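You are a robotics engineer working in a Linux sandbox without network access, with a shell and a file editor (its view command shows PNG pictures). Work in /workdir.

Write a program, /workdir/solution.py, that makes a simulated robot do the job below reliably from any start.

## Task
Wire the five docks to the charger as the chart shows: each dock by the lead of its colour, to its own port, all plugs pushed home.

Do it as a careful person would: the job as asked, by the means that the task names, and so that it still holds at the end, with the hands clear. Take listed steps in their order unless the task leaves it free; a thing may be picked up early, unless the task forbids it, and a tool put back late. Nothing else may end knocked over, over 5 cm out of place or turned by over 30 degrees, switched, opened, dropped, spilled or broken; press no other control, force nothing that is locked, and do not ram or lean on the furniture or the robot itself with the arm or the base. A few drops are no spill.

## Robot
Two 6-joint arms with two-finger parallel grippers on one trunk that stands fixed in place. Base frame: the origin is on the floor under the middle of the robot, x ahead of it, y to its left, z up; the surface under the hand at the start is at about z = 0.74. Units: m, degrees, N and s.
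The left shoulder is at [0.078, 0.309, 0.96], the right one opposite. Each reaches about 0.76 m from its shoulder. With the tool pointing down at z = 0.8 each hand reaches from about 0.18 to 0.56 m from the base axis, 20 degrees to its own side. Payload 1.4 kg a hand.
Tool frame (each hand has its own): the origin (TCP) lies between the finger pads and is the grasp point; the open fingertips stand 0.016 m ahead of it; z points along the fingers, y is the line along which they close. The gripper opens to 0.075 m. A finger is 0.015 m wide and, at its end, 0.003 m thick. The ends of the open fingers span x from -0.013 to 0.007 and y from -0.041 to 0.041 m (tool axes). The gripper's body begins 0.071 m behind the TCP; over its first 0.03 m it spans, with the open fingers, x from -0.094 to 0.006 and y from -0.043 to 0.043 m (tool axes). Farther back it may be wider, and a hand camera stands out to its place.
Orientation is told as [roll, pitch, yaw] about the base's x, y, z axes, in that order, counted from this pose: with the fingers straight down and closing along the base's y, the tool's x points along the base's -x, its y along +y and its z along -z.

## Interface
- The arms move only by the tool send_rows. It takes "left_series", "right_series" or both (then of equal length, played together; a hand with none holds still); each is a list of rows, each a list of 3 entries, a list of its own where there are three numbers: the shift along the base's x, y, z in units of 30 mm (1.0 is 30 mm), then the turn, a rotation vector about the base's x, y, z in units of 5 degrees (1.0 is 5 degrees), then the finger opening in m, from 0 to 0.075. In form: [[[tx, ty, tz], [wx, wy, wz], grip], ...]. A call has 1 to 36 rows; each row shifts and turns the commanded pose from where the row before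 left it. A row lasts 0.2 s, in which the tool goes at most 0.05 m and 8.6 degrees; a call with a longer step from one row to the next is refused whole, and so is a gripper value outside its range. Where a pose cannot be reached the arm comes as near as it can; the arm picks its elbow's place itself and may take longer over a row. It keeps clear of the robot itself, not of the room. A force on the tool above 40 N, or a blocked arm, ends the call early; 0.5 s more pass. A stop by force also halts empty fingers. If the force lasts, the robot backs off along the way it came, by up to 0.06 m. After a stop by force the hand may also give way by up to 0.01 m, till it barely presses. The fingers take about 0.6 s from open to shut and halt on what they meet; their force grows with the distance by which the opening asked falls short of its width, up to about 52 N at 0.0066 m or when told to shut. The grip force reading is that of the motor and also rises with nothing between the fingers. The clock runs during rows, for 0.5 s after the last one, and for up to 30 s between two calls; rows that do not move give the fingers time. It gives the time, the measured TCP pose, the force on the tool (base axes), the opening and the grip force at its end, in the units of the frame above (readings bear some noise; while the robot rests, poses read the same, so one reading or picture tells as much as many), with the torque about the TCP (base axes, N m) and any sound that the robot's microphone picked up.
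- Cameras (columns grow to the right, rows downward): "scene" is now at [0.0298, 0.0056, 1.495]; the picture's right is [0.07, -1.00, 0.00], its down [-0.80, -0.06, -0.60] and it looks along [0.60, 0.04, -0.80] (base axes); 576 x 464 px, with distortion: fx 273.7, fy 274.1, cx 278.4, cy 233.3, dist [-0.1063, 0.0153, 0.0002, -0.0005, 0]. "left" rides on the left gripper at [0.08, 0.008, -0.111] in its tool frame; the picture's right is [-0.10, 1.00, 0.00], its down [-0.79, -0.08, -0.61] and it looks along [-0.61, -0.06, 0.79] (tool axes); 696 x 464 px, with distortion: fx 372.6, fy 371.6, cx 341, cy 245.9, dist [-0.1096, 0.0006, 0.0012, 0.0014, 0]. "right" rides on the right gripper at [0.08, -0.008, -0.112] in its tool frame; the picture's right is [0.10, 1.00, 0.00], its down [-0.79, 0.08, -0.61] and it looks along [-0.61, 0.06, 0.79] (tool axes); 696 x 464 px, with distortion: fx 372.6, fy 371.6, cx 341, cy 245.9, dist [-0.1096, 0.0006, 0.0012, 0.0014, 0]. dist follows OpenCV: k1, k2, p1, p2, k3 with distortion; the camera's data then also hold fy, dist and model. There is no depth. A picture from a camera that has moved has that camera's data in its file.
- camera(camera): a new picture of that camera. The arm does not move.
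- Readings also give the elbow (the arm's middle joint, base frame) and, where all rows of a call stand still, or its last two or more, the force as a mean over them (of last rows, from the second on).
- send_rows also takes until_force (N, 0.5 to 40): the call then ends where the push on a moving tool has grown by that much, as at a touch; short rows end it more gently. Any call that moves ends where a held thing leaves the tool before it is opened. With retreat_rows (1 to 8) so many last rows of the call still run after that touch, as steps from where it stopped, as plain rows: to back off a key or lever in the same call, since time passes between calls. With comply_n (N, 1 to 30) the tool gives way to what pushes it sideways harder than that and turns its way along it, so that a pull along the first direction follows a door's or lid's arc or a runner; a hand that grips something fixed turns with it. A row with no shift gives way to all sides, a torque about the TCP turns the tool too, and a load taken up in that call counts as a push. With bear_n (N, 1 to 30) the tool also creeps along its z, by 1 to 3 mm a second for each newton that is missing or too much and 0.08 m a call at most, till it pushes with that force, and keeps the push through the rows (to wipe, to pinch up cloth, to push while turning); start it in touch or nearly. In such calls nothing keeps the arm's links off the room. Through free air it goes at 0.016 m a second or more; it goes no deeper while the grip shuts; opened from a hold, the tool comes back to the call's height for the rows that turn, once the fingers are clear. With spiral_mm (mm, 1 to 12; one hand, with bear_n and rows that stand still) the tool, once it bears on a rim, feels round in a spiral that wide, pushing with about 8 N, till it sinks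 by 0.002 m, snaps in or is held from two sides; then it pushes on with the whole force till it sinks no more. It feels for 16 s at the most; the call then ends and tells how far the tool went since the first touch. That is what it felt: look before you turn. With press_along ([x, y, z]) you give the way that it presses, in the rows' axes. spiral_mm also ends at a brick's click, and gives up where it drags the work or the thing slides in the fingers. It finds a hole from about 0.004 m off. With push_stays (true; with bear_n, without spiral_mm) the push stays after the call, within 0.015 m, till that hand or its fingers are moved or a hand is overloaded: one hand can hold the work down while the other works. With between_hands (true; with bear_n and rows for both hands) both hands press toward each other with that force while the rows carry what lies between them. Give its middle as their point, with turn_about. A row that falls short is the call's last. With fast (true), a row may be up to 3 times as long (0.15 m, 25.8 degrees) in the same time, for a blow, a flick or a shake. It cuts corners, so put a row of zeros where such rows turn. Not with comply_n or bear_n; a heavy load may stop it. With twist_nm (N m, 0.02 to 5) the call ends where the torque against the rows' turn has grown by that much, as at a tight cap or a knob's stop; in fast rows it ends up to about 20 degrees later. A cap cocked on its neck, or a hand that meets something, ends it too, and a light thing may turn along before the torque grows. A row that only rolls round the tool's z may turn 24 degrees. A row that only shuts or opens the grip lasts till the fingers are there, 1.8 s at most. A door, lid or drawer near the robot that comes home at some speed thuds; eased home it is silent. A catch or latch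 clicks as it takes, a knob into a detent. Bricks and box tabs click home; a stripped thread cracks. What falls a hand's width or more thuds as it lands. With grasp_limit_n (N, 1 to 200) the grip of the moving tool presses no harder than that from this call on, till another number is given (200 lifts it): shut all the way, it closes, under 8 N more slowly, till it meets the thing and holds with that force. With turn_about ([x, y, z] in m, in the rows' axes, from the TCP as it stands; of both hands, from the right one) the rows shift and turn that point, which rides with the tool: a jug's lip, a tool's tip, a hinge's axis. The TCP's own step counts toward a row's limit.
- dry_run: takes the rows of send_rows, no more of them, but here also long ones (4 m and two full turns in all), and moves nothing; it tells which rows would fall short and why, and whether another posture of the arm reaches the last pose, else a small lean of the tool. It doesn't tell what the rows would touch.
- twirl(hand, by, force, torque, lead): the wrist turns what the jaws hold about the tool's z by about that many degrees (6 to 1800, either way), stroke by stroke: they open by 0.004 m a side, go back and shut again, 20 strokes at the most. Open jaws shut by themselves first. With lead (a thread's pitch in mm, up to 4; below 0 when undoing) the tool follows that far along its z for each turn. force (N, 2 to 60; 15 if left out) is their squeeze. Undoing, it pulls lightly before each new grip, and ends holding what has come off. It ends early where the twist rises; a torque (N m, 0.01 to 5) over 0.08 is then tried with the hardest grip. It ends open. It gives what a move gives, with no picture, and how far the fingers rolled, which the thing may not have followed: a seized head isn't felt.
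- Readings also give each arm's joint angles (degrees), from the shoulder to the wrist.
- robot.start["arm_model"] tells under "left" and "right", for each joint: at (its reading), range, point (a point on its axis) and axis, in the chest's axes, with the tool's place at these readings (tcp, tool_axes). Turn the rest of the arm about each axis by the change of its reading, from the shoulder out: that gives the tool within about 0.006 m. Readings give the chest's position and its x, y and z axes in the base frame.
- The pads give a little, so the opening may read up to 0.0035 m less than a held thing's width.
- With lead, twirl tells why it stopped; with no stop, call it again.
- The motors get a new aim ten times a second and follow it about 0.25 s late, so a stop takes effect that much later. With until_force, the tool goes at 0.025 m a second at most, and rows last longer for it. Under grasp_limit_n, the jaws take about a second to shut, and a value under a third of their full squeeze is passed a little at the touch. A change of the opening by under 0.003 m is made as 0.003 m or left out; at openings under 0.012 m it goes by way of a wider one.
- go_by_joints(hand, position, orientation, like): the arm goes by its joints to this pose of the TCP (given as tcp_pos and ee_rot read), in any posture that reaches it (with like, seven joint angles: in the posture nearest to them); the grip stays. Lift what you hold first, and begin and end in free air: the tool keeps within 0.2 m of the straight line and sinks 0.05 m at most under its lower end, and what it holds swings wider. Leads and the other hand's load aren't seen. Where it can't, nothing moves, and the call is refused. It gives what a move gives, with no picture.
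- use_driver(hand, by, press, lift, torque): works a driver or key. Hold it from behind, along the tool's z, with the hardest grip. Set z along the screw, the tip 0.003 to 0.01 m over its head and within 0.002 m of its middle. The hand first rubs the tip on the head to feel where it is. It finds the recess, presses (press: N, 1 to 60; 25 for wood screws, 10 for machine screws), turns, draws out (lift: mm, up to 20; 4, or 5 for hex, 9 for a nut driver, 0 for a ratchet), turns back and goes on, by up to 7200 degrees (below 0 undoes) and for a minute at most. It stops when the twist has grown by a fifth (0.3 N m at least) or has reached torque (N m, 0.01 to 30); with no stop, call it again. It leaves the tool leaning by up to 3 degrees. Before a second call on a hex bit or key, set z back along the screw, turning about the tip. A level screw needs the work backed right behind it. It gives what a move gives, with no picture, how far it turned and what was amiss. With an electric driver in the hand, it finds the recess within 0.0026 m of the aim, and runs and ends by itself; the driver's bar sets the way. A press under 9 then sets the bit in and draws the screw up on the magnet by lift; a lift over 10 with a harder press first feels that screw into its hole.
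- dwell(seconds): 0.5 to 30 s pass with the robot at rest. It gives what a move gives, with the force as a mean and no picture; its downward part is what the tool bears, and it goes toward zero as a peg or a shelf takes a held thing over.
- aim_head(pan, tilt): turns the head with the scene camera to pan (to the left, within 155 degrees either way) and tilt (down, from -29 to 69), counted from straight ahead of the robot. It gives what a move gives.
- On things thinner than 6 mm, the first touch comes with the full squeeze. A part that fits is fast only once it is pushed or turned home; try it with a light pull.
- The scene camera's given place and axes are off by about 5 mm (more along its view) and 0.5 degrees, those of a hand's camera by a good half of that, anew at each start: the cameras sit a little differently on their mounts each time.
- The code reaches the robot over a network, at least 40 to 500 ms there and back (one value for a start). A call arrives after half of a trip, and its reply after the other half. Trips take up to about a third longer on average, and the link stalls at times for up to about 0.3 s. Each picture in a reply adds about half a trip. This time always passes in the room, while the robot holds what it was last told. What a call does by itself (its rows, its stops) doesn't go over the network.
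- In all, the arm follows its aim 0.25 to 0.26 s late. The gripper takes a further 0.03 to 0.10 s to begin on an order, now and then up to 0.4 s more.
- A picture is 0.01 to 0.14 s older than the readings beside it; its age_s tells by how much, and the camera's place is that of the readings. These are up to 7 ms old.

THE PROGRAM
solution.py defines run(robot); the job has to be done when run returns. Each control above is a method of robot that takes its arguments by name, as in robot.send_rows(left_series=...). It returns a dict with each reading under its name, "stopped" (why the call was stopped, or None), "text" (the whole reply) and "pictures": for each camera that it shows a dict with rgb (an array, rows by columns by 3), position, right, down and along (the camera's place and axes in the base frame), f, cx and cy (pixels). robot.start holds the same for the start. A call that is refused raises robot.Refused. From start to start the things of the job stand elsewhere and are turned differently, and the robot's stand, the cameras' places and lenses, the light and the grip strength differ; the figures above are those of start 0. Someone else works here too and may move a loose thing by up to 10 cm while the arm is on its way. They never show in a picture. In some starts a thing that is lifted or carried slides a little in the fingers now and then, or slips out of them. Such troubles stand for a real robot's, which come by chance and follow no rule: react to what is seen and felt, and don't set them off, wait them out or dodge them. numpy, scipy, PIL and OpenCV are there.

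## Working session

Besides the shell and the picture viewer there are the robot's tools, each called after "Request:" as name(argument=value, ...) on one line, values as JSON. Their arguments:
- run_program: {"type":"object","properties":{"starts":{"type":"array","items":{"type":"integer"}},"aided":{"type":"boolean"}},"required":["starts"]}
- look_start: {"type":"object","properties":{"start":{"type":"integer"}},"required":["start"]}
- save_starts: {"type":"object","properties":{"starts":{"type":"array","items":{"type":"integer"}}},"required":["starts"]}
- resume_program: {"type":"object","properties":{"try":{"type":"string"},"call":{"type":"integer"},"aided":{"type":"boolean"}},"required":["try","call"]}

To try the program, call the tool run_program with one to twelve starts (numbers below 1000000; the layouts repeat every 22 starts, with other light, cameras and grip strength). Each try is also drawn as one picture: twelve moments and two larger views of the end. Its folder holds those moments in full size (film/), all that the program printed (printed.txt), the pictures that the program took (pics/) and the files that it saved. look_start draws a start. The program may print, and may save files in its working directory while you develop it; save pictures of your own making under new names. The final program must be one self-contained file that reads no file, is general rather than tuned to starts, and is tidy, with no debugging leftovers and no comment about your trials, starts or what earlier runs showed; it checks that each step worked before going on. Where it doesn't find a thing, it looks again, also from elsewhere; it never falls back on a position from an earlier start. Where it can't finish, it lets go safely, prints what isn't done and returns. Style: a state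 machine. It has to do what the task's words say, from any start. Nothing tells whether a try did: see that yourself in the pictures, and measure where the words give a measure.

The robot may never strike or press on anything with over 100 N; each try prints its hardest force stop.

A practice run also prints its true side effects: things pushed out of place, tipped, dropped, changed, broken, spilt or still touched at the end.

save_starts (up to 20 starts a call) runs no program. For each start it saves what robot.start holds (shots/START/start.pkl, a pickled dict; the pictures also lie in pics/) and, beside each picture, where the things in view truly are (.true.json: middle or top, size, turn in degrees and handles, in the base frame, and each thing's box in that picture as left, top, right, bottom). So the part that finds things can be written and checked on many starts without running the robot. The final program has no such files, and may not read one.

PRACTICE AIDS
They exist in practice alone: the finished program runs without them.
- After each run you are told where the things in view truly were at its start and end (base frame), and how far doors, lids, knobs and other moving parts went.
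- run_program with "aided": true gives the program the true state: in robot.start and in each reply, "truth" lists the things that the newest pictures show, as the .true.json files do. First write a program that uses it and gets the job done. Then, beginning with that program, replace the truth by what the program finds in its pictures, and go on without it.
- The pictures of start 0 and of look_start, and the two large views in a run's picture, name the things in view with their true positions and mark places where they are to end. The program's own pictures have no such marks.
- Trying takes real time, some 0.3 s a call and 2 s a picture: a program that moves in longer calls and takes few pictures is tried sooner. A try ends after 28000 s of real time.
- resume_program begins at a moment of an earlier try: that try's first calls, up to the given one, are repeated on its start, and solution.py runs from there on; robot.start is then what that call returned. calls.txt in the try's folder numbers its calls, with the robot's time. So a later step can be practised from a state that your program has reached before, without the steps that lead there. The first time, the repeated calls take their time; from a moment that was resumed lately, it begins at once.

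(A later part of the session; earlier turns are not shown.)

Request:
run_program(starts=[712,713,714,715,716,717,718,719,720,721,722,723], aided=false)

```text
start 712: the program ran to its end; ended at 1264 s after 562 calls; force stops 1, the hardest at 40 N; side effects: none; picture: runs/086_start712/film.png
truly, at the start (base frame, m): blue lead middle [0.406, 0.112, 0.742]; blue flat plug middle [0.403, 0.358, 0.745], turned 1.0 degrees; blue small plug middle [0.409, -0.135, 0.745], turned -179.0 degrees; green lead middle [0.32, 0.006, 0.742]; green flat plug middle [0.265, 0.243, 0.745], turned 23.0 degrees; green small plug middle [0.35, -0.235, 0.745], turned -172.0 degrees; pink lead middle [0.462, 0.104, 0.742]; pink flat plug middle [0.465, 0.35, 0.745], turned -1.0 degrees; pink small plug middle [0.459, -0.142, 0.745], turned 179.0 degrees; yellow lead middle [0.319, 0.126, 0.743]; yellow flat plug middle [0.3, 0.368, 0.745], turned 11.0 degrees; yellow small plug middle [0.324, -0.118, 0.745], turned -180.0 degrees; red lead middle [0.362, 0.105, 0.742]; red flat plug middle [0.364, 0.351, 0.745], turned 0.0 degrees; red small plug middle [0.361, -0.14, 0.745], turned 180.0 degrees; cordless flosser middle [0.483, 0.44, 0.881], turned -90.0 degrees
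truly, at the end (base frame, m): blue lead middle [0.375, 0.343, 0.755]; blue flat plug middle [0.501, 0.181, 0.774], turned -90.0 degrees; blue small plug middle [0.421, 0.53, 0.774], turned -89.0 degrees; green lead middle [0.346, 0.306, 0.76]; green flat plug middle [0.501, 0.217, 0.774], turned -90.0 degrees; green small plug middle [0.419, 0.44, 0.774], turned -89.0 degrees; pink lead middle [0.38, 0.013, 0.754]; pink flat plug middle [0.501, 0.109, 0.774], turned -90.0 degrees; pink small plug middle [0.501, -0.1, 0.774], turned -90.0 degrees; yellow lead middle [0.395, -0.043, 0.759]; yellow flat plug middle [0.501, 0.145, 0.774], turned -89.0 degrees; yellow small plug middle [0.421, -0.24, 0.774], turned -91.0 degrees; red lead middle [0.401, -0.124, 0.767]; red flat plug middle [0.501, 0.073, 0.773], turned -90.0 degrees; red small plug middle [0.42, -0.33, 0.774], turned -91.0 degrees; cordless toothbrush middle [0.483, 0.53, 0.883], turned -90.0 degrees
chart: the blue lead joins dock 1 and port 2, from the left
chart: the green lead joins dock 2 and port 1, from the left
chart: the pink lead joins dock 3 and port 4, from the left
chart: the red lead joins dock 5 and port 5, from the left
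chart: the yellow lead joins dock 4 and port 3, from the left
grasp: something is in the fingers' way at the yellow lead's dock plug
grasp: something is in the fingers' way at the red lead's dock plug
tug: something is in the fingers' way at the red lead's dock plug
grasp: something is in the fingers' way at the red lead's dock plug
the red lead's dock plug is home
grasp: something is in the fingers' way at the yellow lead's dock plug
tug: something is in the fingers' way at the yellow lead's dock plug
grasp: something is in the fingers' way at the yellow lead's dock plug
the yellow lead's dock plug is home
the pink lead's dock plug is home
the red lead's charger plug is home
grasp: something is in the fingers' way at the yellow lead's charger plug
the yellow lead's charger plug is home
the pink lead's charger plug is home
the blue lead's dock plug is home
the blue lead's charger plug is home
the green lead's dock plug is home
the green lead's charger plug is home
all five docks are wired

start 713: the program ran to its end; ended at 1208 s after 487 calls; force stops 0; side effects: none; picture: runs/086_start713/film.png
truly, at the start (base frame, m): blue lead middle [0.33, 0.121, 0.742]; blue flat plug middle [0.291, 0.364, 0.745], turned 8.0 degrees; blue small plug middle [0.369, -0.121, 0.745], turned -171.0 degrees; green lead middle [0.251, 0.069, 0.743]; green flat plug middle [0.246, 0.314, 0.745], turned -1.0 degrees; green small plug middle [0.218, -0.166, 0.745], turned 157.0 degrees; pink lead middle [0.383, -0.025, 0.742]; pink flat plug middle [0.379, 0.221, 0.745], turned 1.0 degrees; pink small plug middle [0.386, -0.271, 0.745], turned -179.0 degrees; yellow lead middle [0.243, -0.028, 0.742]; yellow flat plug middle [0.222, 0.215, 0.745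], turned 4.0 degrees; yellow small plug middle [0.261, -0.272, 0.745], turned -180.0 degrees; red lead middle [0.319, -0.027, 0.743]; red flat plug middle [0.329, 0.219, 0.746], turned -4.0 degrees; red small plug middle [0.319, -0.272, 0.745], turned -179.0 degrees; cordless face brush middle [0.513, -0.2, 0.865], turned -90.0 degrees
truly, at the end (base frame, m): blue lead middle [0.329, 0.247, 0.761]; blue flat plug middle [0.451, 0.082, 0.774], turned 89.0 degrees; blue small plug middle [0.371, 0.429, 0.774], turned -88.0 degrees; green lead middle [0.306, 0.236, 0.757]; green flat plug middle [0.451, 0.117, 0.773], turned -90.0 degrees; green small plug middle [0.369, 0.34, 0.774], turned -91.0 degrees; pink lead middle [0.33, -0.093, 0.752]; pink flat plug middle [0.451, 0.009, 0.773], turned -90.0 degrees; pink small plug middle [0.451, -0.2, 0.774], turned -90.0 degrees; yellow lead middle [0.34, -0.141, 0.758]; yellow flat plug middle [0.451, 0.045, 0.774], turned -90.0 degrees; yellow small plug middle [0.371, -0.34, 0.774], turned -91.0 degrees; red lead middle [0.35, -0.223, 0.761]; red flat plug middle [0.451, -0.027, 0.774], turned -89.0 degrees; red small plug middle [0.37, -0.429, 0.774], turned -92.0 degrees; cordless toothbrush middle [0.433, 0.43, 0.883], turned -90.0 degrees
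chart: the blue lead joins dock 1 and port 2, from the left
chart: the green lead joins dock 2 and port 1, from the left
chart: the pink lead joins dock 3 and port 4, from the left
chart: the red lead joins dock 5 and port 5, from the left
chart: the yellow lead joins dock 4 and port 3, from the left
the red lead's dock plug is home
the pink lead's dock plug is home
the red lead's charger plug is home
the yellow lead's dock plug is home
the pink lead's charger plug is home
the yellow lead's charger plug is home
the blue lead's dock plug is home
the blue lead's charger plug is home
the green lead's dock plug is home
the green lead's charger plug is home
all five docks are wired

start 714: the program ran to its end; ended at 1512 s after 633 calls; force stops 0; side effects: none; picture: runs/086_start714/film.png
truly, at the start (base frame, m): blue lead middle [0.436, 0.018, 0.742]; blue flat plug middle [0.421, 0.263, 0.745], turned 4.0 degrees; blue small plug middle [0.451, -0.228, 0.745], turned -176.0 degrees; green lead middle [0.328, -0.167, 0.742]; green flat plug middle [0.322, 0.079, 0.745], turned 1.0 degrees; green small plug middle [0.335, -0.411, 0.745], turned -179.0 degrees; pink lead middle [0.529, -0.111, 0.742]; pink flat plug middle [0.574, 0.131, 0.745], turned -11.0 degrees; pink small plug middle [0.484, -0.353, 0.745], turned 169.0 degrees; yellow lead middle [0.389, -0.047, 0.743]; yellow flat plug middle [0.389, 0.198, 0.745], turned -2.0 degrees; yellow small plug middle [0.383, -0.291, 0.745], turned -179.0 degrees; red lead middle [0.399, -0.219, 0.743]; red flat plug middle [0.409, 0.016, 0.745], turned -5.0 degrees; red small plug middle [0.43, -0.457, 0.745], turned -176.0 degrees; cordless toothbrush middle [0.533, 0.33, 0.883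], turned -90.0 degrees
truly, at the end (base frame, m): blue lead middle [0.425, 0.15, 0.76]; blue flat plug middle [0.551, -0.019, 0.774], turned -91.0 degrees; blue small plug middle [0.471, 0.33, 0.773], turned -179.0 degrees; green lead middle [0.396, 0.114, 0.754]; green flat plug middle [0.551, 0.017, 0.774], turned -90.0 degrees; green small plug middle [0.469, 0.24, 0.773], turned -89.0 degrees; pink lead middle [0.43, -0.185, 0.753]; pink flat plug middle [0.551, -0.091, 0.774], turned -90.0 degrees; pink small plug middle [0.55, -0.3, 0.774], turned -90.0 degrees; yellow lead middle [0.441, -0.241, 0.757]; yellow flat plug middle [0.551, -0.055, 0.774], turned -90.0 degrees; yellow small plug middle [0.471, -0.44, 0.774], turned -91.0 degrees; red lead middle [0.452, -0.324, 0.761]; red flat plug middle [0.551, -0.127, 0.773], turned -89.0 degrees; red small plug middle [0.47, -0.53, 0.774], turned -92.0 degrees; cordless foot file middle [0.533, -0.44, 0.86], turned -90.0 degrees
chart: the blue lead joins dock 1 and port 2, from the left
chart: the green lead joins dock 2 and port 1, from the left
chart: the pink lead joins dock 3 and port 4, from the left
chart: the red lead joins dock 5 and port 5, from the left
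chart: the yellow lead joins dock 4 and port 3, from the left
the red lead's dock plug is home
the yellow lead's dock plug is home
the pink lead's dock plug is home
the red lead's charger plug is home
the yellow lead's charger plug is home
grasp: something is in the fingers' way at the pink lead's charger plug
grasp: something is in the fingers' way at the pink lead's charger plug
the pink lead's charger plug is home
align: the blue lead's dock plug sits askew in the hand
the blue lead's dock plug is not home
grasp: the blue lead's dock plug does not lie where it was seen
tug: the fingers closed to 0.0 m on the cord of the blue lead's dock plug
grasp: the blue lead's dock plug does not lie where it was seen
grasp: the blue lead's dock plug does not lie where it was seen
grasp: the blue lead's dock plug does not lie where it was seen
grasp: the blue lead's dock plug does not lie where it was seen
grasp: the blue lead's dock plug does not lie where it was seen
grasp: the blue lead's dock plug does not lie where it was seen
the blue lead's charger plug is home
the green lead's dock plug is home
the green lead's charger plug is home
the blue lead's dock plug is home
all five docks are wired

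start 715: the program ran to its end; ended at 899 s after 412 calls; force stops 0; side effects: none; picture: runs/086_start715/film.png
truly, at the start (base frame, m): blue lead middle [0.428, 0.074, 0.742]; blue flat plug middle [0.415, 0.32, 0.745], turned 3.0 degrees; blue small plug middle [0.441, -0.172, 0.745], turned -177.0 degrees; green lead middle [0.346, -0.101, 0.742]; green flat plug middle [0.347, 0.145, 0.745], turned -1.0 degrees; green small plug middle [0.345, -0.345, 0.745], turned 180.0 degrees; pink lead middle [0.477, -0.041, 0.744]; pink flat plug middle [0.505, 0.199, 0.745], turned -7.0 degrees; pink small plug middle [0.471, -0.285, 0.746], turned 180.0 degrees; yellow lead middle [0.368, 0.008, 0.742]; yellow flat plug middle [0.355, 0.254, 0.745], turned 3.0 degrees; yellow small plug middle [0.381, -0.238, 0.745], turned -177.0 degrees; red lead middle [0.467, -0.172, 0.742]; red flat plug middle [0.525, 0.064, 0.745], turned -10.0 degrees; red small plug middle [0.407, -0.408, 0.745], turned 165.0 degrees; cordless flosser middle [0.533, 0.29, 0.881], turned -90.0 degrees
truly, at the end (base frame, m): blue lead middle [0.431, 0.19, 0.755]; blue flat plug middle [0.551, 0.031, 0.774], turned -90.0 degrees; blue small plug middle [0.471, 0.38, 0.774], turned -89.0 degrees; green lead middle [0.396, 0.158, 0.758]; green flat plug middle [0.551, 0.067, 0.774], turned -90.0 degrees; green small plug middle [0.47, 0.29, 0.774], turned -90.0 degrees; pink lead middle [0.43, -0.137, 0.754]; pink flat plug middle [0.551, -0.041, 0.774], turned -90.0 degrees; pink small plug middle [0.551, -0.25, 0.774], turned -90.0 degrees; yellow lead middle [0.439, -0.19, 0.758]; yellow flat plug middle [0.551, -0.005, 0.774], turned -89.0 degrees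; yellow small plug middle [0.471, -0.39, 0.774], turned -91.0 degrees; red lead middle [0.454, -0.275, 0.759]; red flat plug middle [0.551, -0.077, 0.774], turned -90.0 degrees; red small plug middle [0.47, -0.48, 0.774], turned -91.0 degrees; cordless nail buffer middle [0.533, -0.48, 0.861], turned -90.0 degrees
chart: the blue lead joins dock 1 and port 2, from the left
chart: the green lead joins dock 2 and port 1, from the left
chart: the pink lead joins dock 3 and port 4, from the left
chart: the red lead joins dock 5 and port 5, from the left
chart: the yellow lead joins dock 4 and port 3, from the left
the red lead's dock plug is home
the yellow lead's dock plug is home
the pink lead's dock plug is home
the yellow lead's charger plug is home
the pink lead's charger plug is home
the red lead's charger plug is home
the blue lead's dock plug is home
grasp: something is in the fingers' way at the blue lead's charger plug
grasp: the fingers closed to 0.0179 m on the blue lead's charger plug
the blue lead's charger plug is home
the green lead's dock plug is home
the green lead's charger plug is home
all five docks are wired

start 716: the program ran to its end; ended at 1458 s after 621 calls; force stops 0; side effects: none; picture: runs/086_start716/film.png
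truly, at the start (base frame, m): blue lead middle [0.388, 0.178, 0.742]; blue flat plug middle [0.376, 0.423, 0.745], turned 3.0 degrees; blue small plug middle [0.4, -0.068, 0.745], turned -177.0 degrees; green lead middle [0.29, 0.14, 0.742]; green flat plug middle [0.281, 0.386, 0.745], turned 2.0 degrees; green small plug middle [0.298, -0.105, 0.745], turned -178.0 degrees; pink lead middle [0.45, 0.103, 0.742]; pink flat plug middle [0.445, 0.349, 0.745], turned 1.0 degrees; pink small plug middle [0.454, -0.143, 0.745], turned -179.0 degrees; yellow lead middle [0.333, 0.18, 0.742]; yellow flat plug middle [0.33, 0.426, 0.745], turned 1.0 degrees; yellow small plug middle [0.338, -0.066, 0.745], turned -179.0 degrees; red lead middle [0.371, 0.011, 0.742]; red flat plug middle [0.358, 0.257, 0.745], turned 3.0 degrees; red small plug middle [0.382, -0.234, 0.745], turned -177.0 degrees; cordless flosser middle [0.483, 0.44, 0.881], turned -90.0 degrees
truly, at the end (base frame, m): blue lead middle [0.379, 0.352, 0.755]; blue flat plug middle [0.501, 0.181, 0.773], turned 90.0 degrees; blue small plug middle [0.421, 0.53, 0.774], turned -89.0 degrees; green lead middle [0.346, 0.308, 0.757]; green flat plug middle [0.501, 0.217, 0.774], turned -90.0 degrees; green small plug middle [0.42, 0.44, 0.774], turned -90.0 degrees; pink lead middle [0.415, 0.047, 0.755]; pink flat plug middle [0.501, 0.109, 0.774], turned -91.0 degrees; pink small plug middle [0.501, -0.1, 0.774], turned -90.0 degrees; yellow lead middle [0.399, -0.039, 0.757]; yellow flat plug middle [0.5, 0.144, 0.773], turned -86.0 degrees; yellow small plug middle [0.421, -0.24, 0.774], turned -91.0 degrees; red lead middle [0.399, -0.125, 0.764]; red flat plug middle [0.501, 0.073, 0.774], turned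 -89.0 degrees; red small plug middle [0.42, -0.33, 0.774], turned -91.0 degrees; cordless toothbrush middle [0.483, 0.53, 0.883], turned -90.0 degrees
chart: the blue lead joins dock 1 and port 2, from the left
chart: the green lead joins dock 2 and port 1, from the left
chart: the pink lead joins dock 3 and port 4, from the left
chart: the red lead joins dock 5 and port 5, from the left
chart: the yellow lead joins dock 4 and port 3, from the left
the yellow lead's dock plug is home
the pink lead's dock plug is home
grasp: something is in the fingers' way at the yellow lead's charger plug
the yellow lead's charger plug is home
the pink lead's charger plug is home
grasp: the fingers closed to 0.012 m on the red lead's charger plug
the red lead's dock plug is home
the red lead's charger plug is home
tug: the fingers closed to 0.0 m on the cord of the blue lead's dock plug
the blue lead's dock plug is home
grasp: something is in the fingers' way at the blue lead's charger plug
the blue lead's charger plug is home
the green lead's dock plug is home
the green lead's charger plug is home
all five docks are wired

start 717: the program ran to its end; ended at 1024 s after 425 calls; force stops 1, the hardest at 40 N; side effects: none; picture: runs/086_start717/film.png
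truly, at the start (base frame, m): blue lead middle [0.357, 0.034, 0.742]; blue flat plug middle [0.377, 0.277, 0.745], turned -4.0 degrees; blue small plug middle [0.349, -0.212, 0.745], turned 177.0 degrees; green lead middle [0.289, -0.055, 0.742]; green flat plug middle [0.28, 0.19, 0.745], turned 2.0 degrees; green small plug middle [0.298, -0.3, 0.745], turned -178.0 degrees; pink lead middle [0.485, -0.056, 0.742]; pink flat plug middle [0.482, 0.19, 0.745], turned 1.0 degrees; pink small plug middle [0.488, -0.302, 0.745], turned -179.0 degrees; yellow lead middle [0.331, -0.075, 0.743]; yellow flat plug middle [0.332, 0.17, 0.745], turned 0.0 degrees; yellow small plug middle [0.344, -0.319, 0.745], turned -172.0 degrees; red lead middle [0.334, -0.119, 0.744]; red flat plug middle [0.368, 0.123, 0.745], turned -4.0 degrees; red small plug middle [0.306, -0.361, 0.745], turned 176.0 degrees; cordless flosser middle [0.483, 0.29, 0.881], turned -90.0 degrees
truly, at the end (base frame, m): blue lead middle [0.375, 0.199, 0.758]; blue flat plug middle [0.501, 0.031, 0.774], turned 90.0 degrees; blue small plug middle [0.421, 0.38, 0.774], turned -89.0 degrees; green lead middle [0.346, 0.157, 0.758]; green flat plug middle [0.501, 0.067, 0.773], turned -90.0 degrees; green small plug middle [0.419, 0.29, 0.773], turned -89.0 degrees; pink lead middle [0.38, -0.137, 0.753]; pink flat plug middle [0.501, -0.041, 0.773], turned -90.0 degrees; pink small plug middle [0.501, -0.25, 0.774], turned -90.0 degrees; yellow lead middle [0.391, -0.19, 0.756]; yellow flat plug middle [0.501, -0.005, 0.774], turned -89.0 degrees; yellow small plug middle [0.421, -0.39, 0.774], turned -90.0 degrees; red lead middle [0.399, -0.273, 0.766]; red flat plug middle [0.501, -0.077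, 0.774], turned -89.0 degrees; red small plug middle [0.42, -0.479, 0.774], turned -91.0 degrees; cordless nail buffer middle [0.483, -0.48, 0.861], turned -90.0 degrees
chart: the blue lead joins dock 1 and port 2, from the left
chart: the green lead joins dock 2 and port 1, from the left
chart: the pink lead joins dock 3 and port 4, from the left
chart: the red lead joins dock 5 and port 5, from the left
chart: the yellow lead joins dock 4 and port 3, from the left
the red lead's dock plug is home
the yellow lead's dock plug is home
the pink lead's dock plug is home
grasp: the fingers closed to 0.0176 m on the red lead's charger plug
the red lead's charger plug is home
grasp: the fingers closed to 0.0 m on the yellow lead's charger plug
the yellow lead's charger plug is home
the pink lead's charger plug is home
the blue lead's dock plug is home
the blue lead's charger plug is home
the green lead's dock plug is home
the green lead's charger plug is home
all five docks are wired

start 718: the program ran to its end; ended at 960 s after 450 calls; force stops 0; side effects: none; picture: runs/086_start718/film.png
truly, at the start (base frame, m): blue lead middle [0.442, -0.039, 0.743]; blue flat plug middle [0.439, 0.2, 0.745], turned 1.0 degrees; blue small plug middle [0.374, -0.25, 0.75], turned 132.0 degrees; green lead middle [0.337, -0.176, 0.742]; green flat plug middle [0.345, 0.069, 0.745], turned -2.0 degrees; green small plug middle [0.329, -0.421, 0.745], turned 178.0 degrees; pink lead middle [0.5, -0.11, 0.742]; pink flat plug middle [0.492, 0.136, 0.745], turned 2.0 degrees; pink small plug middle [0.508, -0.356, 0.745], turned -178.0 degrees; yellow lead middle [0.367, -0.05, 0.742]; yellow flat plug middle [0.369, 0.196, 0.745], turned 0.0 degrees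; yellow small plug middle [0.364, -0.297, 0.745], turned 179.0 degrees; red lead middle [0.426, -0.163, 0.742]; red flat plug middle [0.403, 0.077, 0.745], turned 2.0 degrees; red small plug middle [0.441, -0.403, 0.745], turned 179.0 degrees; cordless face brush middle [0.613, -0.3, 0.865], turned -90.0 degrees
truly, at the end (base frame, m): blue lead middle [0.426, 0.142, 0.755]; blue flat plug middle [0.551, -0.019, 0.774], turned -90.0 degrees; blue small plug middle [0.471, 0.33, 0.774], turned -89.0 degrees; green lead middle [0.396, 0.107, 0.759]; green flat plug middle [0.551, 0.017, 0.773], turned -90.0 degrees; green small plug middle [0.47, 0.24, 0.774], turned -90.0 degrees; pink lead middle [0.43, -0.185, 0.754]; pink flat plug middle [0.551, -0.091, 0.774], turned -90.0 degrees; pink small plug middle [0.551, -0.3, 0.774], turned -90.0 degrees; yellow lead middle [0.451, -0.241, 0.757]; yellow flat plug middle [0.551, -0.055, 0.774], turned -89.0 degrees; yellow small plug middle [0.471, -0.44, 0.774], turned -91.0 degrees; red lead middle [0.45, -0.322, 0.758]; red flat plug middle [0.551, -0.127, 0.774], turned -90.0 degrees; red small plug middle [0.47, -0.53, 0.774], turned -92.0 degrees; cordless foot file middle [0.533, -0.44, 0.86], turned -90.0 degrees
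chart: the blue lead joins dock 1 and port 2, from the left
chart: the green lead joins dock 2 and port 1, from the left
chart: the pink lead joins dock 3 and port 4, from the left
chart: the red lead joins dock 5 and port 5, from the left
chart: the yellow lead joins dock 4 and port 3, from the left
the red lead's dock plug is home
the pink lead's dock plug is home
the yellow lead's dock plug is home
the yellow lead's charger plug is home
the pink lead's charger plug is home
the red lead's charger plug is home
grasp: something is in the fingers' way at the blue lead's dock plug
tug: something is in the fingers' way at the blue lead's dock plug
grasp: something is in the fingers' way at the blue lead's dock plug
the blue lead's dock plug is home
the blue lead's charger plug is home
the green lead's dock plug is home
the green lead's charger plug is home
all five docks are wired

start 719: the program ran to its end; ended at 1619 s after 669 calls; force stops 1, the hardest at 40 N; side effects: none; picture: runs/086_start719/film.png
truly, at the start (base frame, m): blue lead middle [0.403, 0.058, 0.742]; blue flat plug middle [0.405, 0.304, 0.745], turned -1.0 degrees; blue small plug middle [0.4, -0.188, 0.745], turned 179.0 degrees; green lead middle [0.272, 0.092, 0.742]; green flat plug middle [0.276, 0.338, 0.745], turned -1.0 degrees; green small plug middle [0.268, -0.153, 0.745], turned 179.0 degrees; pink lead middle [0.468, 0.06, 0.742]; pink flat plug middle [0.482, 0.306, 0.745], turned -3.0 degrees; pink small plug middle [0.454, -0.186, 0.745], turned 177.0 degrees; yellow lead middle [0.315, 0.097, 0.742]; yellow flat plug middle [0.311, 0.343, 0.745], turned 1.0 degrees; yellow small plug middle [0.318, -0.149, 0.745], turned -179.0 degrees; red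 lead middle [0.383, -0.01, 0.742]; red flat plug middle [0.381, 0.236, 0.745], turned 1.0 degrees; red small plug middle [0.386, -0.255, 0.745], turned -179.0 degrees; cordless face brush middle [0.563, -0.15, 0.865], turned -90.0 degrees
truly, at the end (base frame, m): blue lead middle [0.38, 0.29, 0.756]; blue flat plug middle [0.499, 0.132, 0.774], turned -91.0 degrees; blue small plug middle [0.421, 0.48, 0.774], turned -89.0 degrees; green lead middle [0.346, 0.257, 0.758]; green flat plug middle [0.501, 0.167, 0.774], turned -90.0 degrees; green small plug middle [0.42, 0.39, 0.774], turned -90.0 degrees; pink lead middle [0.381, -0.037, 0.751]; pink flat plug middle [0.5, 0.06, 0.773], turned -92.0 degrees; pink small plug middle [0.501, -0.15, 0.774], turned -90.0 degrees; yellow lead middle [0.395, -0.087, 0.757]; yellow flat plug middle [0.501, 0.095, 0.774], turned -89.0 degrees; yellow small plug middle [0.421, -0.289, 0.773], turned -92.0 degrees; red lead middle [0.4, -0.173, 0.766]; red flat plug middle [0.501, 0.023, 0.774], turned -90.0 degrees; red small plug middle [0.42, -0.379, 0.774], turned -92.0 degrees; cordless toothbrush middle [0.483, 0.48, 0.883], turned -90.0 degrees
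chart: the blue lead joins dock 1 and port 2, from the left
chart: the green lead joins dock 2 and port 1, from the left
chart: the pink lead joins dock 3 and port 4, from the left
chart: the red lead joins dock 5 and port 5, from the left
chart: the yellow lead joins dock 4 and port 3, from the left
the red lead's dock plug is home
the pink lead's dock plug is home
the pink lead's charger plug is home
the yellow lead's dock plug is home
the yellow lead's charger plug is home
grasp: the fingers closed to 0.0054 m on the red lead's charger plug
grasp: something is in the fingers' way at the red lead's charger plug
tug: the fingers closed to 0.01 m on the cord of the red lead's charger plug
grasp: the fingers closed to 0.0186 m on the red lead's charger plug
the yellow lead's charger plug is not home
grasp: something is in the fingers' way at the yellow lead's charger plug
tug: something is in the fingers' way at the red lead's charger plug
grasp: the left hand finds no clear way
the yellow lead's charger plug is home
grasp: the fingers closed to 0.0 m on the red lead's charger plug
the red lead's charger plug is home
the blue lead's dock plug is home
the blue lead's charger plug is home
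the green lead's dock plug is home
the green lead's charger plug is home
all five docks are wired

start 720: the program ran to its end; ended at 1043 s after 480 calls; force stops 0; side effects: none; picture: runs/086_start720/film.png
truly, at the start (base frame, m): blue lead middle [0.451, 0.16, 0.743]; blue flat plug middle [0.427, 0.402, 0.745], turned -1.0 degrees; blue small plug middle [0.441, -0.077, 0.746], turned 165.0 degrees; green lead middle [0.373, 0.013, 0.742]; green flat plug middle [0.34, 0.256, 0.745], turned 8.0 degrees; green small plug middle [0.405, -0.23, 0.745], turned -172.0 degrees; pink lead middle [0.504, 0.087, 0.742]; pink flat plug middle [0.496, 0.333, 0.745], turned 2.0 degrees; pink small plug middle [0.511, -0.159, 0.745], turned -178.0 degrees; yellow lead middle [0.418, 0.094, 0.742]; yellow flat plug middle [0.369, 0.333, 0.745], turned 11.0 degrees; yellow small plug middle [0.466, -0.147, 0.745], turned -171.0 degrees; red lead middle [0.42, 0.078, 0.745]; red flat plug middle [0.435, 0.322, 0.748], turned -8.0 degrees; red small plug middle [0.419, -0.165, 0.745], turned 178.0 degrees; cordless nail buffer middle [0.533, -0.33, 0.861], turned -90.0 degrees
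truly, at the end (base frame, m): blue lead middle [0.427, 0.354, 0.756]; blue flat plug middle [0.55, 0.182, 0.774], turned 86.0 degrees; blue small plug middle [0.471, 0.53, 0.774], turned -89.0 degrees; green lead middle [0.396, 0.308, 0.758]; green flat plug middle [0.551, 0.217, 0.774], turned -90.0 degrees; green small plug middle [0.469, 0.44, 0.774], turned -90.0 degrees; pink lead middle [0.431, 0.016, 0.753]; pink flat plug middle [0.551, 0.109, 0.774], turned -90.0 degrees; pink small plug middle [0.551, -0.1, 0.774], turned -90.0 degrees; yellow lead middle [0.445, -0.038, 0.756]; yellow flat plug middle [0.551, 0.145, 0.774], turned -89.0 degrees; yellow small plug middle [0.471, -0.239, 0.774], turned -92.0 degrees; red lead middle [0.445, -0.118, 0.759]; red flat plug middle [0.551, 0.073, 0.774], turned -90.0 degrees; red small plug middle [0.469, -0.327, 0.774], turned -98.0 degrees; cordless toothbrush middle [0.533, 0.53, 0.883], turned -90.0 degrees
chart: the blue lead joins dock 1 and port 2, from the left
chart: the green lead joins dock 2 and port 1, from the left
chart: the pink lead joins dock 3 and port 4, from the left
chart: the red lead joins dock 5 and port 5, from the left
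chart: the yellow lead joins dock 4 and port 3, from the left
the red lead's dock plug is home
the yellow lead's dock plug is home
the pink lead's dock plug is home
the yellow lead's charger plug is home
the red lead's charger plug is home
the pink lead's charger plug is home
the blue lead's dock plug is home
tug: something is in the fingers' way at the blue lead's charger plug
the blue lead's charger plug is home
the green lead's dock plug is home
the green lead's charger plug is home
all five docks are wired

start 721: the program ran to its end; ended at 1063 s after 448 calls; force stops 0; side effects: none; picture: runs/086_start721/film.png
truly, at the start (base frame, m): blue lead middle [0.39, -0.038, 0.745]; blue flat plug middle [0.496, 0.161, 0.745], turned -39.0 degrees; blue small plug middle [0.395, -0.272, 0.745], turned -170.0 degrees; green lead middle [0.298, -0.006, 0.742]; green flat plug middle [0.293, 0.24, 0.745], turned 1.0 degrees; green small plug middle [0.303, -0.25, 0.745], turned -179.0 degrees; pink lead middle [0.429, 0.06, 0.742]; pink flat plug middle [0.422, 0.305, 0.745], turned 2.0 degrees; pink small plug middle [0.44, -0.186, 0.745], turned -178.0 degrees; yellow lead middle [0.33, 0.118, 0.742]; yellow flat plug middle [0.327, 0.364, 0.745], turned 1.0 degrees; yellow small plug middle [0.333, -0.128, 0.745], turned -179.0 degrees; red lead middle [0.365, 0.089, 0.742]; red flat plug middle [0.362, 0.335, 0.745], turned 1.0 degrees; red small plug middle [0.368, -0.156, 0.745], turned -179.0 degrees; cordless flosser middle [0.483, 0.39, 0.881], turned -90.0 degrees
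truly, at the end (base frame, m): blue lead middle [0.376, 0.293, 0.754]; blue flat plug middle [0.501, 0.131, 0.774], turned -90.0 degrees; blue small plug middle [0.421, 0.48, 0.774], turned -89.0 degrees; green lead middle [0.346, 0.256, 0.759]; green flat plug middle [0.501, 0.167, 0.774], turned -90.0 degrees; green small plug middle [0.419, 0.39, 0.774], turned -89.0 degrees; pink lead middle [0.38, -0.035, 0.753]; pink flat plug middle [0.501, 0.059, 0.773], turned -90.0 degrees; pink small plug middle [0.501, -0.15, 0.774], turned -90.0 degrees; yellow lead middle [0.391, -0.092, 0.756]; yellow flat plug middle [0.501, 0.095, 0.774], turned -89.0 degrees; yellow small plug middle [0.421, -0.29, 0.774], turned -91.0 degrees; red lead middle [0.399, -0.173, 0.765]; red flat plug middle [0.501, 0.023, 0.774], turned -89.0 degrees; red small plug middle [0.42, -0.38, 0.774], turned -91.0 degrees; cordless toothbrush middle [0.483, 0.48, 0.883], turned -90.0 degrees
chart: the blue lead joins dock 1 and port 2, from the left
chart: the green lead joins dock 2 and port 1, from the left
chart: the pink lead joins dock 3 and port 4, from the left
chart: the red lead joins dock 5 and port 5, from the left
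chart: the yellow lead joins dock 4 and port 3, from the left
the yellow lead's dock plug is home
the pink lead's dock plug is home
the red lead's dock plug is home
the red lead's charger plug is home
the yellow lead's charger plug is home
the pink lead's charger plug is home
the blue lead's dock plug is home
the blue lead's charger plug is home
the green lead's dock plug is home
the green lead's charger plug is home
all five docks are wired

start 722: the program ran to its end; ended at 940 s after 429 calls; force stops 0; side effects: none; picture: runs/086_start722/film.png
truly, at the start (base frame, m): blue lead middle [0.429, 0.108, 0.742]; blue flat plug middle [0.426, 0.354, 0.745], turned 1.0 degrees; blue small plug middle [0.431, -0.138, 0.745], turned -179.0 degrees; green lead middle [0.395, -0.075, 0.746]; green flat plug middle [0.333, 0.157, 0.745], turned 12.0 degrees; green small plug middle [0.433, -0.307, 0.745], turned 176.0 degrees; pink lead middle [0.523, 0.039, 0.742]; pink flat plug middle [0.506, 0.285, 0.745], turned 4.0 degrees; pink small plug middle [0.54, -0.206, 0.745], turned -171.0 degrees; yellow lead middle [0.374, 0.125, 0.744]; yellow flat plug middle [0.368, 0.371, 0.745], turned -1.0 degrees; yellow small plug middle [0.375, -0.121, 0.75], turned -180.0 degrees; red lead middle [0.379, 0.021, 0.743]; red flat plug middle [0.413, 0.257, 0.745], turned -16.0 degrees; red small plug middle [0.362, -0.218, 0.745], turned 173.0 degrees; cordless flosser middle [0.533, 0.39, 0.881], turned -90.0 degrees
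truly, at the end (base frame, m): blue lead middle [0.426, 0.292, 0.756]; blue flat plug middle [0.551, 0.131, 0.774], turned -90.0 degrees; blue small plug middle [0.471, 0.48, 0.774], turned -90.0 degrees; green lead middle [0.397, 0.256, 0.76]; green flat plug middle [0.551, 0.167, 0.774], turned -90.0 degrees; green small plug middle [0.47, 0.39, 0.774], turned -90.0 degrees; pink lead middle [0.43, -0.036, 0.754]; pink flat plug middle [0.551, 0.059, 0.774], turned -90.0 degrees; pink small plug middle [0.551, -0.15, 0.774], turned -90.0 degrees; yellow lead middle [0.44, -0.091, 0.757]; yellow flat plug middle [0.551, 0.095, 0.774], turned -90.0 degrees; yellow small plug middle [0.471, -0.29, 0.774], turned -90.0 degrees; red lead middle [0.45, -0.174, 0.766]; red flat plug middle [0.551, 0.023, 0.774], turned -89.0 degrees; red small plug middle [0.47, -0.38, 0.774], turned -91.0 degrees; cordless toothbrush middle [0.533, 0.48, 0.883], turned -90.0 degrees
chart: the blue lead joins dock 1 and port 2, from the left
chart: the green lead joins dock 2 and port 1, from the left
chart: the pink lead joins dock 3 and port 4, from the left
chart: the red lead joins dock 5 and port 5, from the left
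chart: the yellow lead joins dock 4 and port 3, from the left
the red lead's dock plug is home
the yellow lead's dock plug is home
the pink lead's dock plug is home
the red lead's charger plug is home
grasp: something is in the fingers' way at the yellow lead's charger plug
the yellow lead's charger plug is home
the pink lead's charger plug is home
the blue lead's dock plug is home
the blue lead's charger plug is home
the green lead's dock plug is home
the green lead's charger plug is home
all five docks are wired

start 723: the program ran to its end; ended at 979 s after 417 calls; force stops 0; side effects: none; picture: runs/086_start723/film.png
truly, at the start (base frame, m): blue lead middle [0.427, 0.0, 0.744]; blue flat plug middle [0.435, 0.243, 0.745], turned -10.0 degrees; blue small plug middle [0.444, -0.245, 0.745], turned -175.0 degrees; green lead middle [0.335, -0.087, 0.742]; green flat plug middle [0.335, 0.159, 0.745], turned 0.0 degrees; green small plug middle [0.335, -0.332, 0.745], turned -180.0 degrees; pink lead middle [0.53, -0.046, 0.742]; pink flat plug middle [0.54, 0.2, 0.745], turned -3.0 degrees; pink small plug middle [0.519, -0.291, 0.745], turned 177.0 degrees; yellow lead middle [0.404, 0.081, 0.742]; yellow flat plug middle [0.416, 0.326, 0.745], turned -3.0 degrees; yellow small plug middle [0.393, -0.165, 0.745], turned 177.0 degrees; red lead middle [0.447, -0.068, 0.745]; red flat plug middle [0.415, 0.174, 0.748], turned 5.0 degrees; red small plug middle [0.467, -0.307, 0.745], turned 175.0 degrees; cordless toothbrush middle [0.533, 0.38, 0.883], turned -90.0 degrees
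truly, at the end (base frame, m): blue lead middle [0.426, 0.193, 0.755]; blue flat plug middle [0.551, 0.031, 0.774], turned -90.0 degrees; blue small plug middle [0.471, 0.38, 0.774], turned -90.0 degrees; green lead middle [0.397, 0.154, 0.76]; green flat plug middle [0.551, 0.067, 0.774], turned -90.0 degrees; green small plug middle [0.47, 0.29, 0.774], turned -90.0 degrees; pink lead middle [0.429, -0.142, 0.754]; pink flat plug middle [0.551, -0.041, 0.774], turned -90.0 degrees; pink small plug middle [0.551, -0.25, 0.774], turned -90.0 degrees; yellow lead middle [0.442, -0.191, 0.754]; yellow flat plug middle [0.551, -0.005, 0.774], turned -90.0 degrees; yellow small plug middle [0.471, -0.39, 0.774], turned -91.0 degrees; red lead middle [0.447, -0.271, 0.761]; red flat plug middle [0.551, -0.077, 0.774], turned -89.0 degrees; red small plug middle [0.469, -0.478, 0.774], turned -96.0 degrees; cordless nail buffer middle [0.533, -0.48, 0.861], turned -90.0 degrees
chart: the blue lead joins dock 1 and port 2, from the left
chart: the green lead joins dock 2 and port 1, from the left
chart: the pink lead joins dock 3 and port 4, from the left
chart: the red lead joins dock 5 and port 5, from the left
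chart: the yellow lead joins dock 4 and port 3, from the left
the red lead's dock plug is home
the pink lead's dock plug is home
the red lead's charger plug is home
the yellow lead's dock plug is home
the pink lead's charger plug is home
the yellow lead's charger plug is home
the blue lead's dock plug is home
the blue lead's charger plug is home
the green lead's dock plug is home
the green lead's charger plug is home
all five docks are wired
```

```bash
cd /workdir; cmp solution.py tmp/final_086.py && echo "solution = final_086"; ls runs/086_start719 runs/086_start719/film; ls runs/086_start719/pics | grep png | tail -14 | tr '\n' ' '; echo; ls runs/086_start720/pics | grep png | tail -12 | tr '\n' ' '; echo; ls runs/086_start714/pics | grep png | tail -14 | tr '\n' ' '
```

```text
solution = final_086
runs/086_start719:
calls.txt
film
film.png
pics
printed.txt
solution.py

runs/086_start719/film:
00_0s.png
01_78s.png
02_166s.png
03_332s.png
04_564s.png
05_716s.png
06_832s.png
07_1010s.png
08_1232s.png
09_1392s.png
10_1527s.png
11_1619s.png
683_left.png 689_left.png 692_left.png 699_scene.png 701_right.png 703_right.png 705_right.png 707_right.png 710_left.png 712_left.png 714_left.png 716_left.png 718_left.png 720_scene.png 
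498_left.png 501_left.png 504_left.png 512_scene.png 514_right.png 516_right.png 518_right.png 521_left.png 523_left.png 525_left.png 527_left.png 529_scene.png 
649_left.png 653_left.png 656_left.png 663_scene.png 665_right.png 667_right.png 669_right.png 671_right.png 673_right.png 676_left.png 678_left.png 680_left.png 682_left.png 684_scene.png 
```

View /workdir/runs/086_start719/film.png

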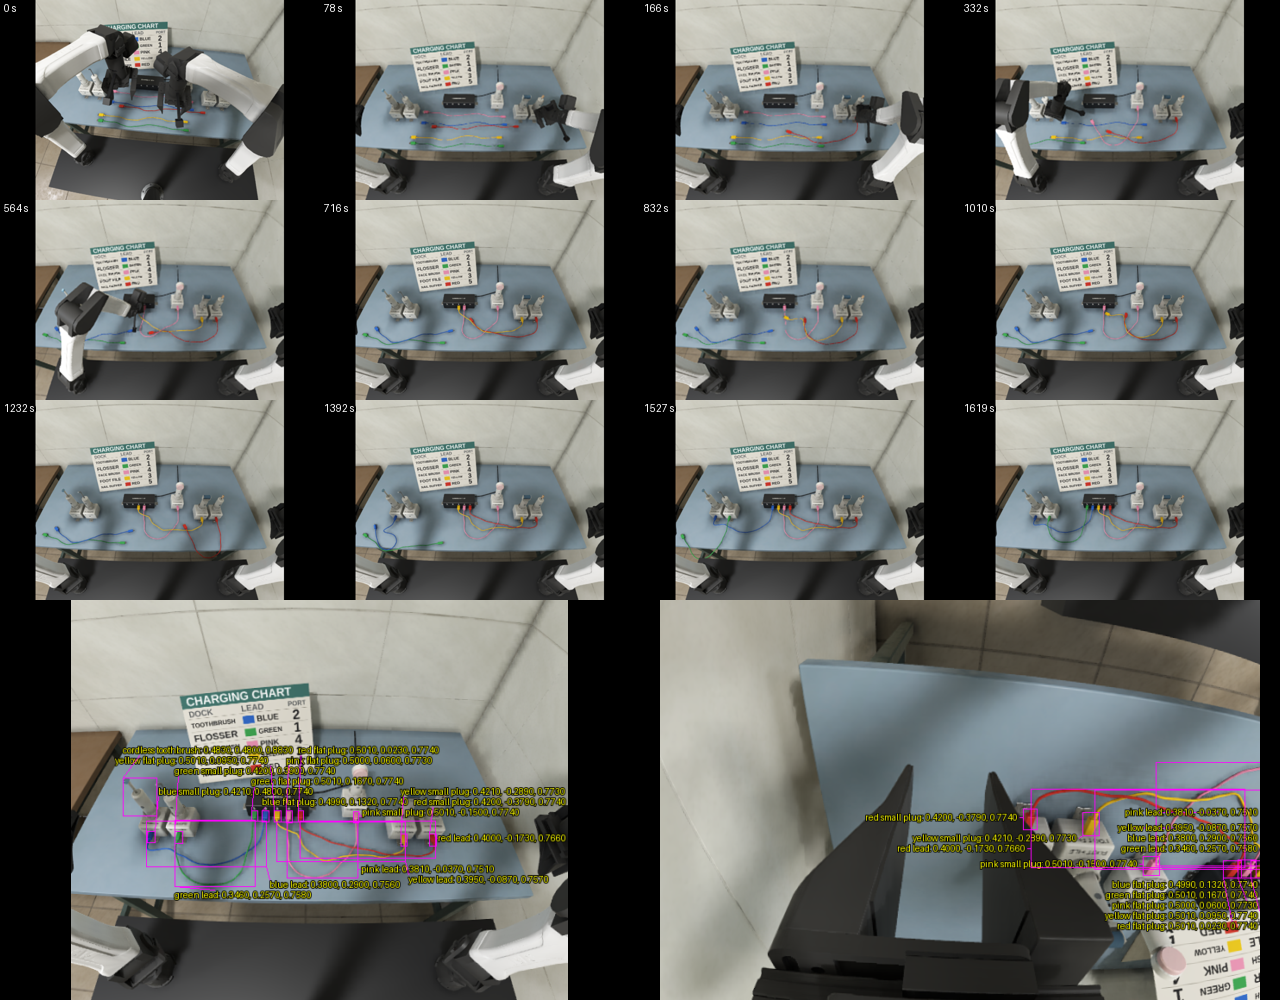

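```bash
cd /workdir && cmp solution.py tmp/final_086.py && echo same && ls runs/086_start719 && tail -n 60 runs/086_start719/printed.txt
```

```text
same
calls.txt
film
film.png
pics
printed.txt
solution.py
chart: the blue lead joins dock 1 and port 2, from the left
chart: the green lead joins dock 2 and port 1, from the left
chart: the pink lead joins dock 3 and port 4, from the left
chart: the red lead joins dock 5 and port 5, from the left
chart: the yellow lead joins dock 4 and port 3, from the left
the red lead's dock plug is home
the pink lead's dock plug is home
the pink lead's charger plug is home
the yellow lead's dock plug is home
the yellow lead's charger plug is home
grasp: the fingers closed to 0.0054 m on the red lead's charger plug
grasp: something is in the fingers' way at the red lead's charger plug
tug: the fingers closed to 0.01 m on the cord of the red lead's charger plug
grasp: the fingers closed to 0.0186 m on the red lead's charger plug
the yellow lead's charger plug is not home
grasp: something is in the fingers' way at the yellow lead's charger plug
tug: something is in the fingers' way at the red lead's charger plug
grasp: the left hand finds no clear way
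the yellow lead's charger plug is home
grasp: the fingers closed to 0.0 m on the red lead's charger plug
the red lead's charger plug is home
the blue lead's dock plug is home
the blue lead's charger plug is home
the green lead's dock plug is home
the green lead's charger plug is home
all five docks are wired
```

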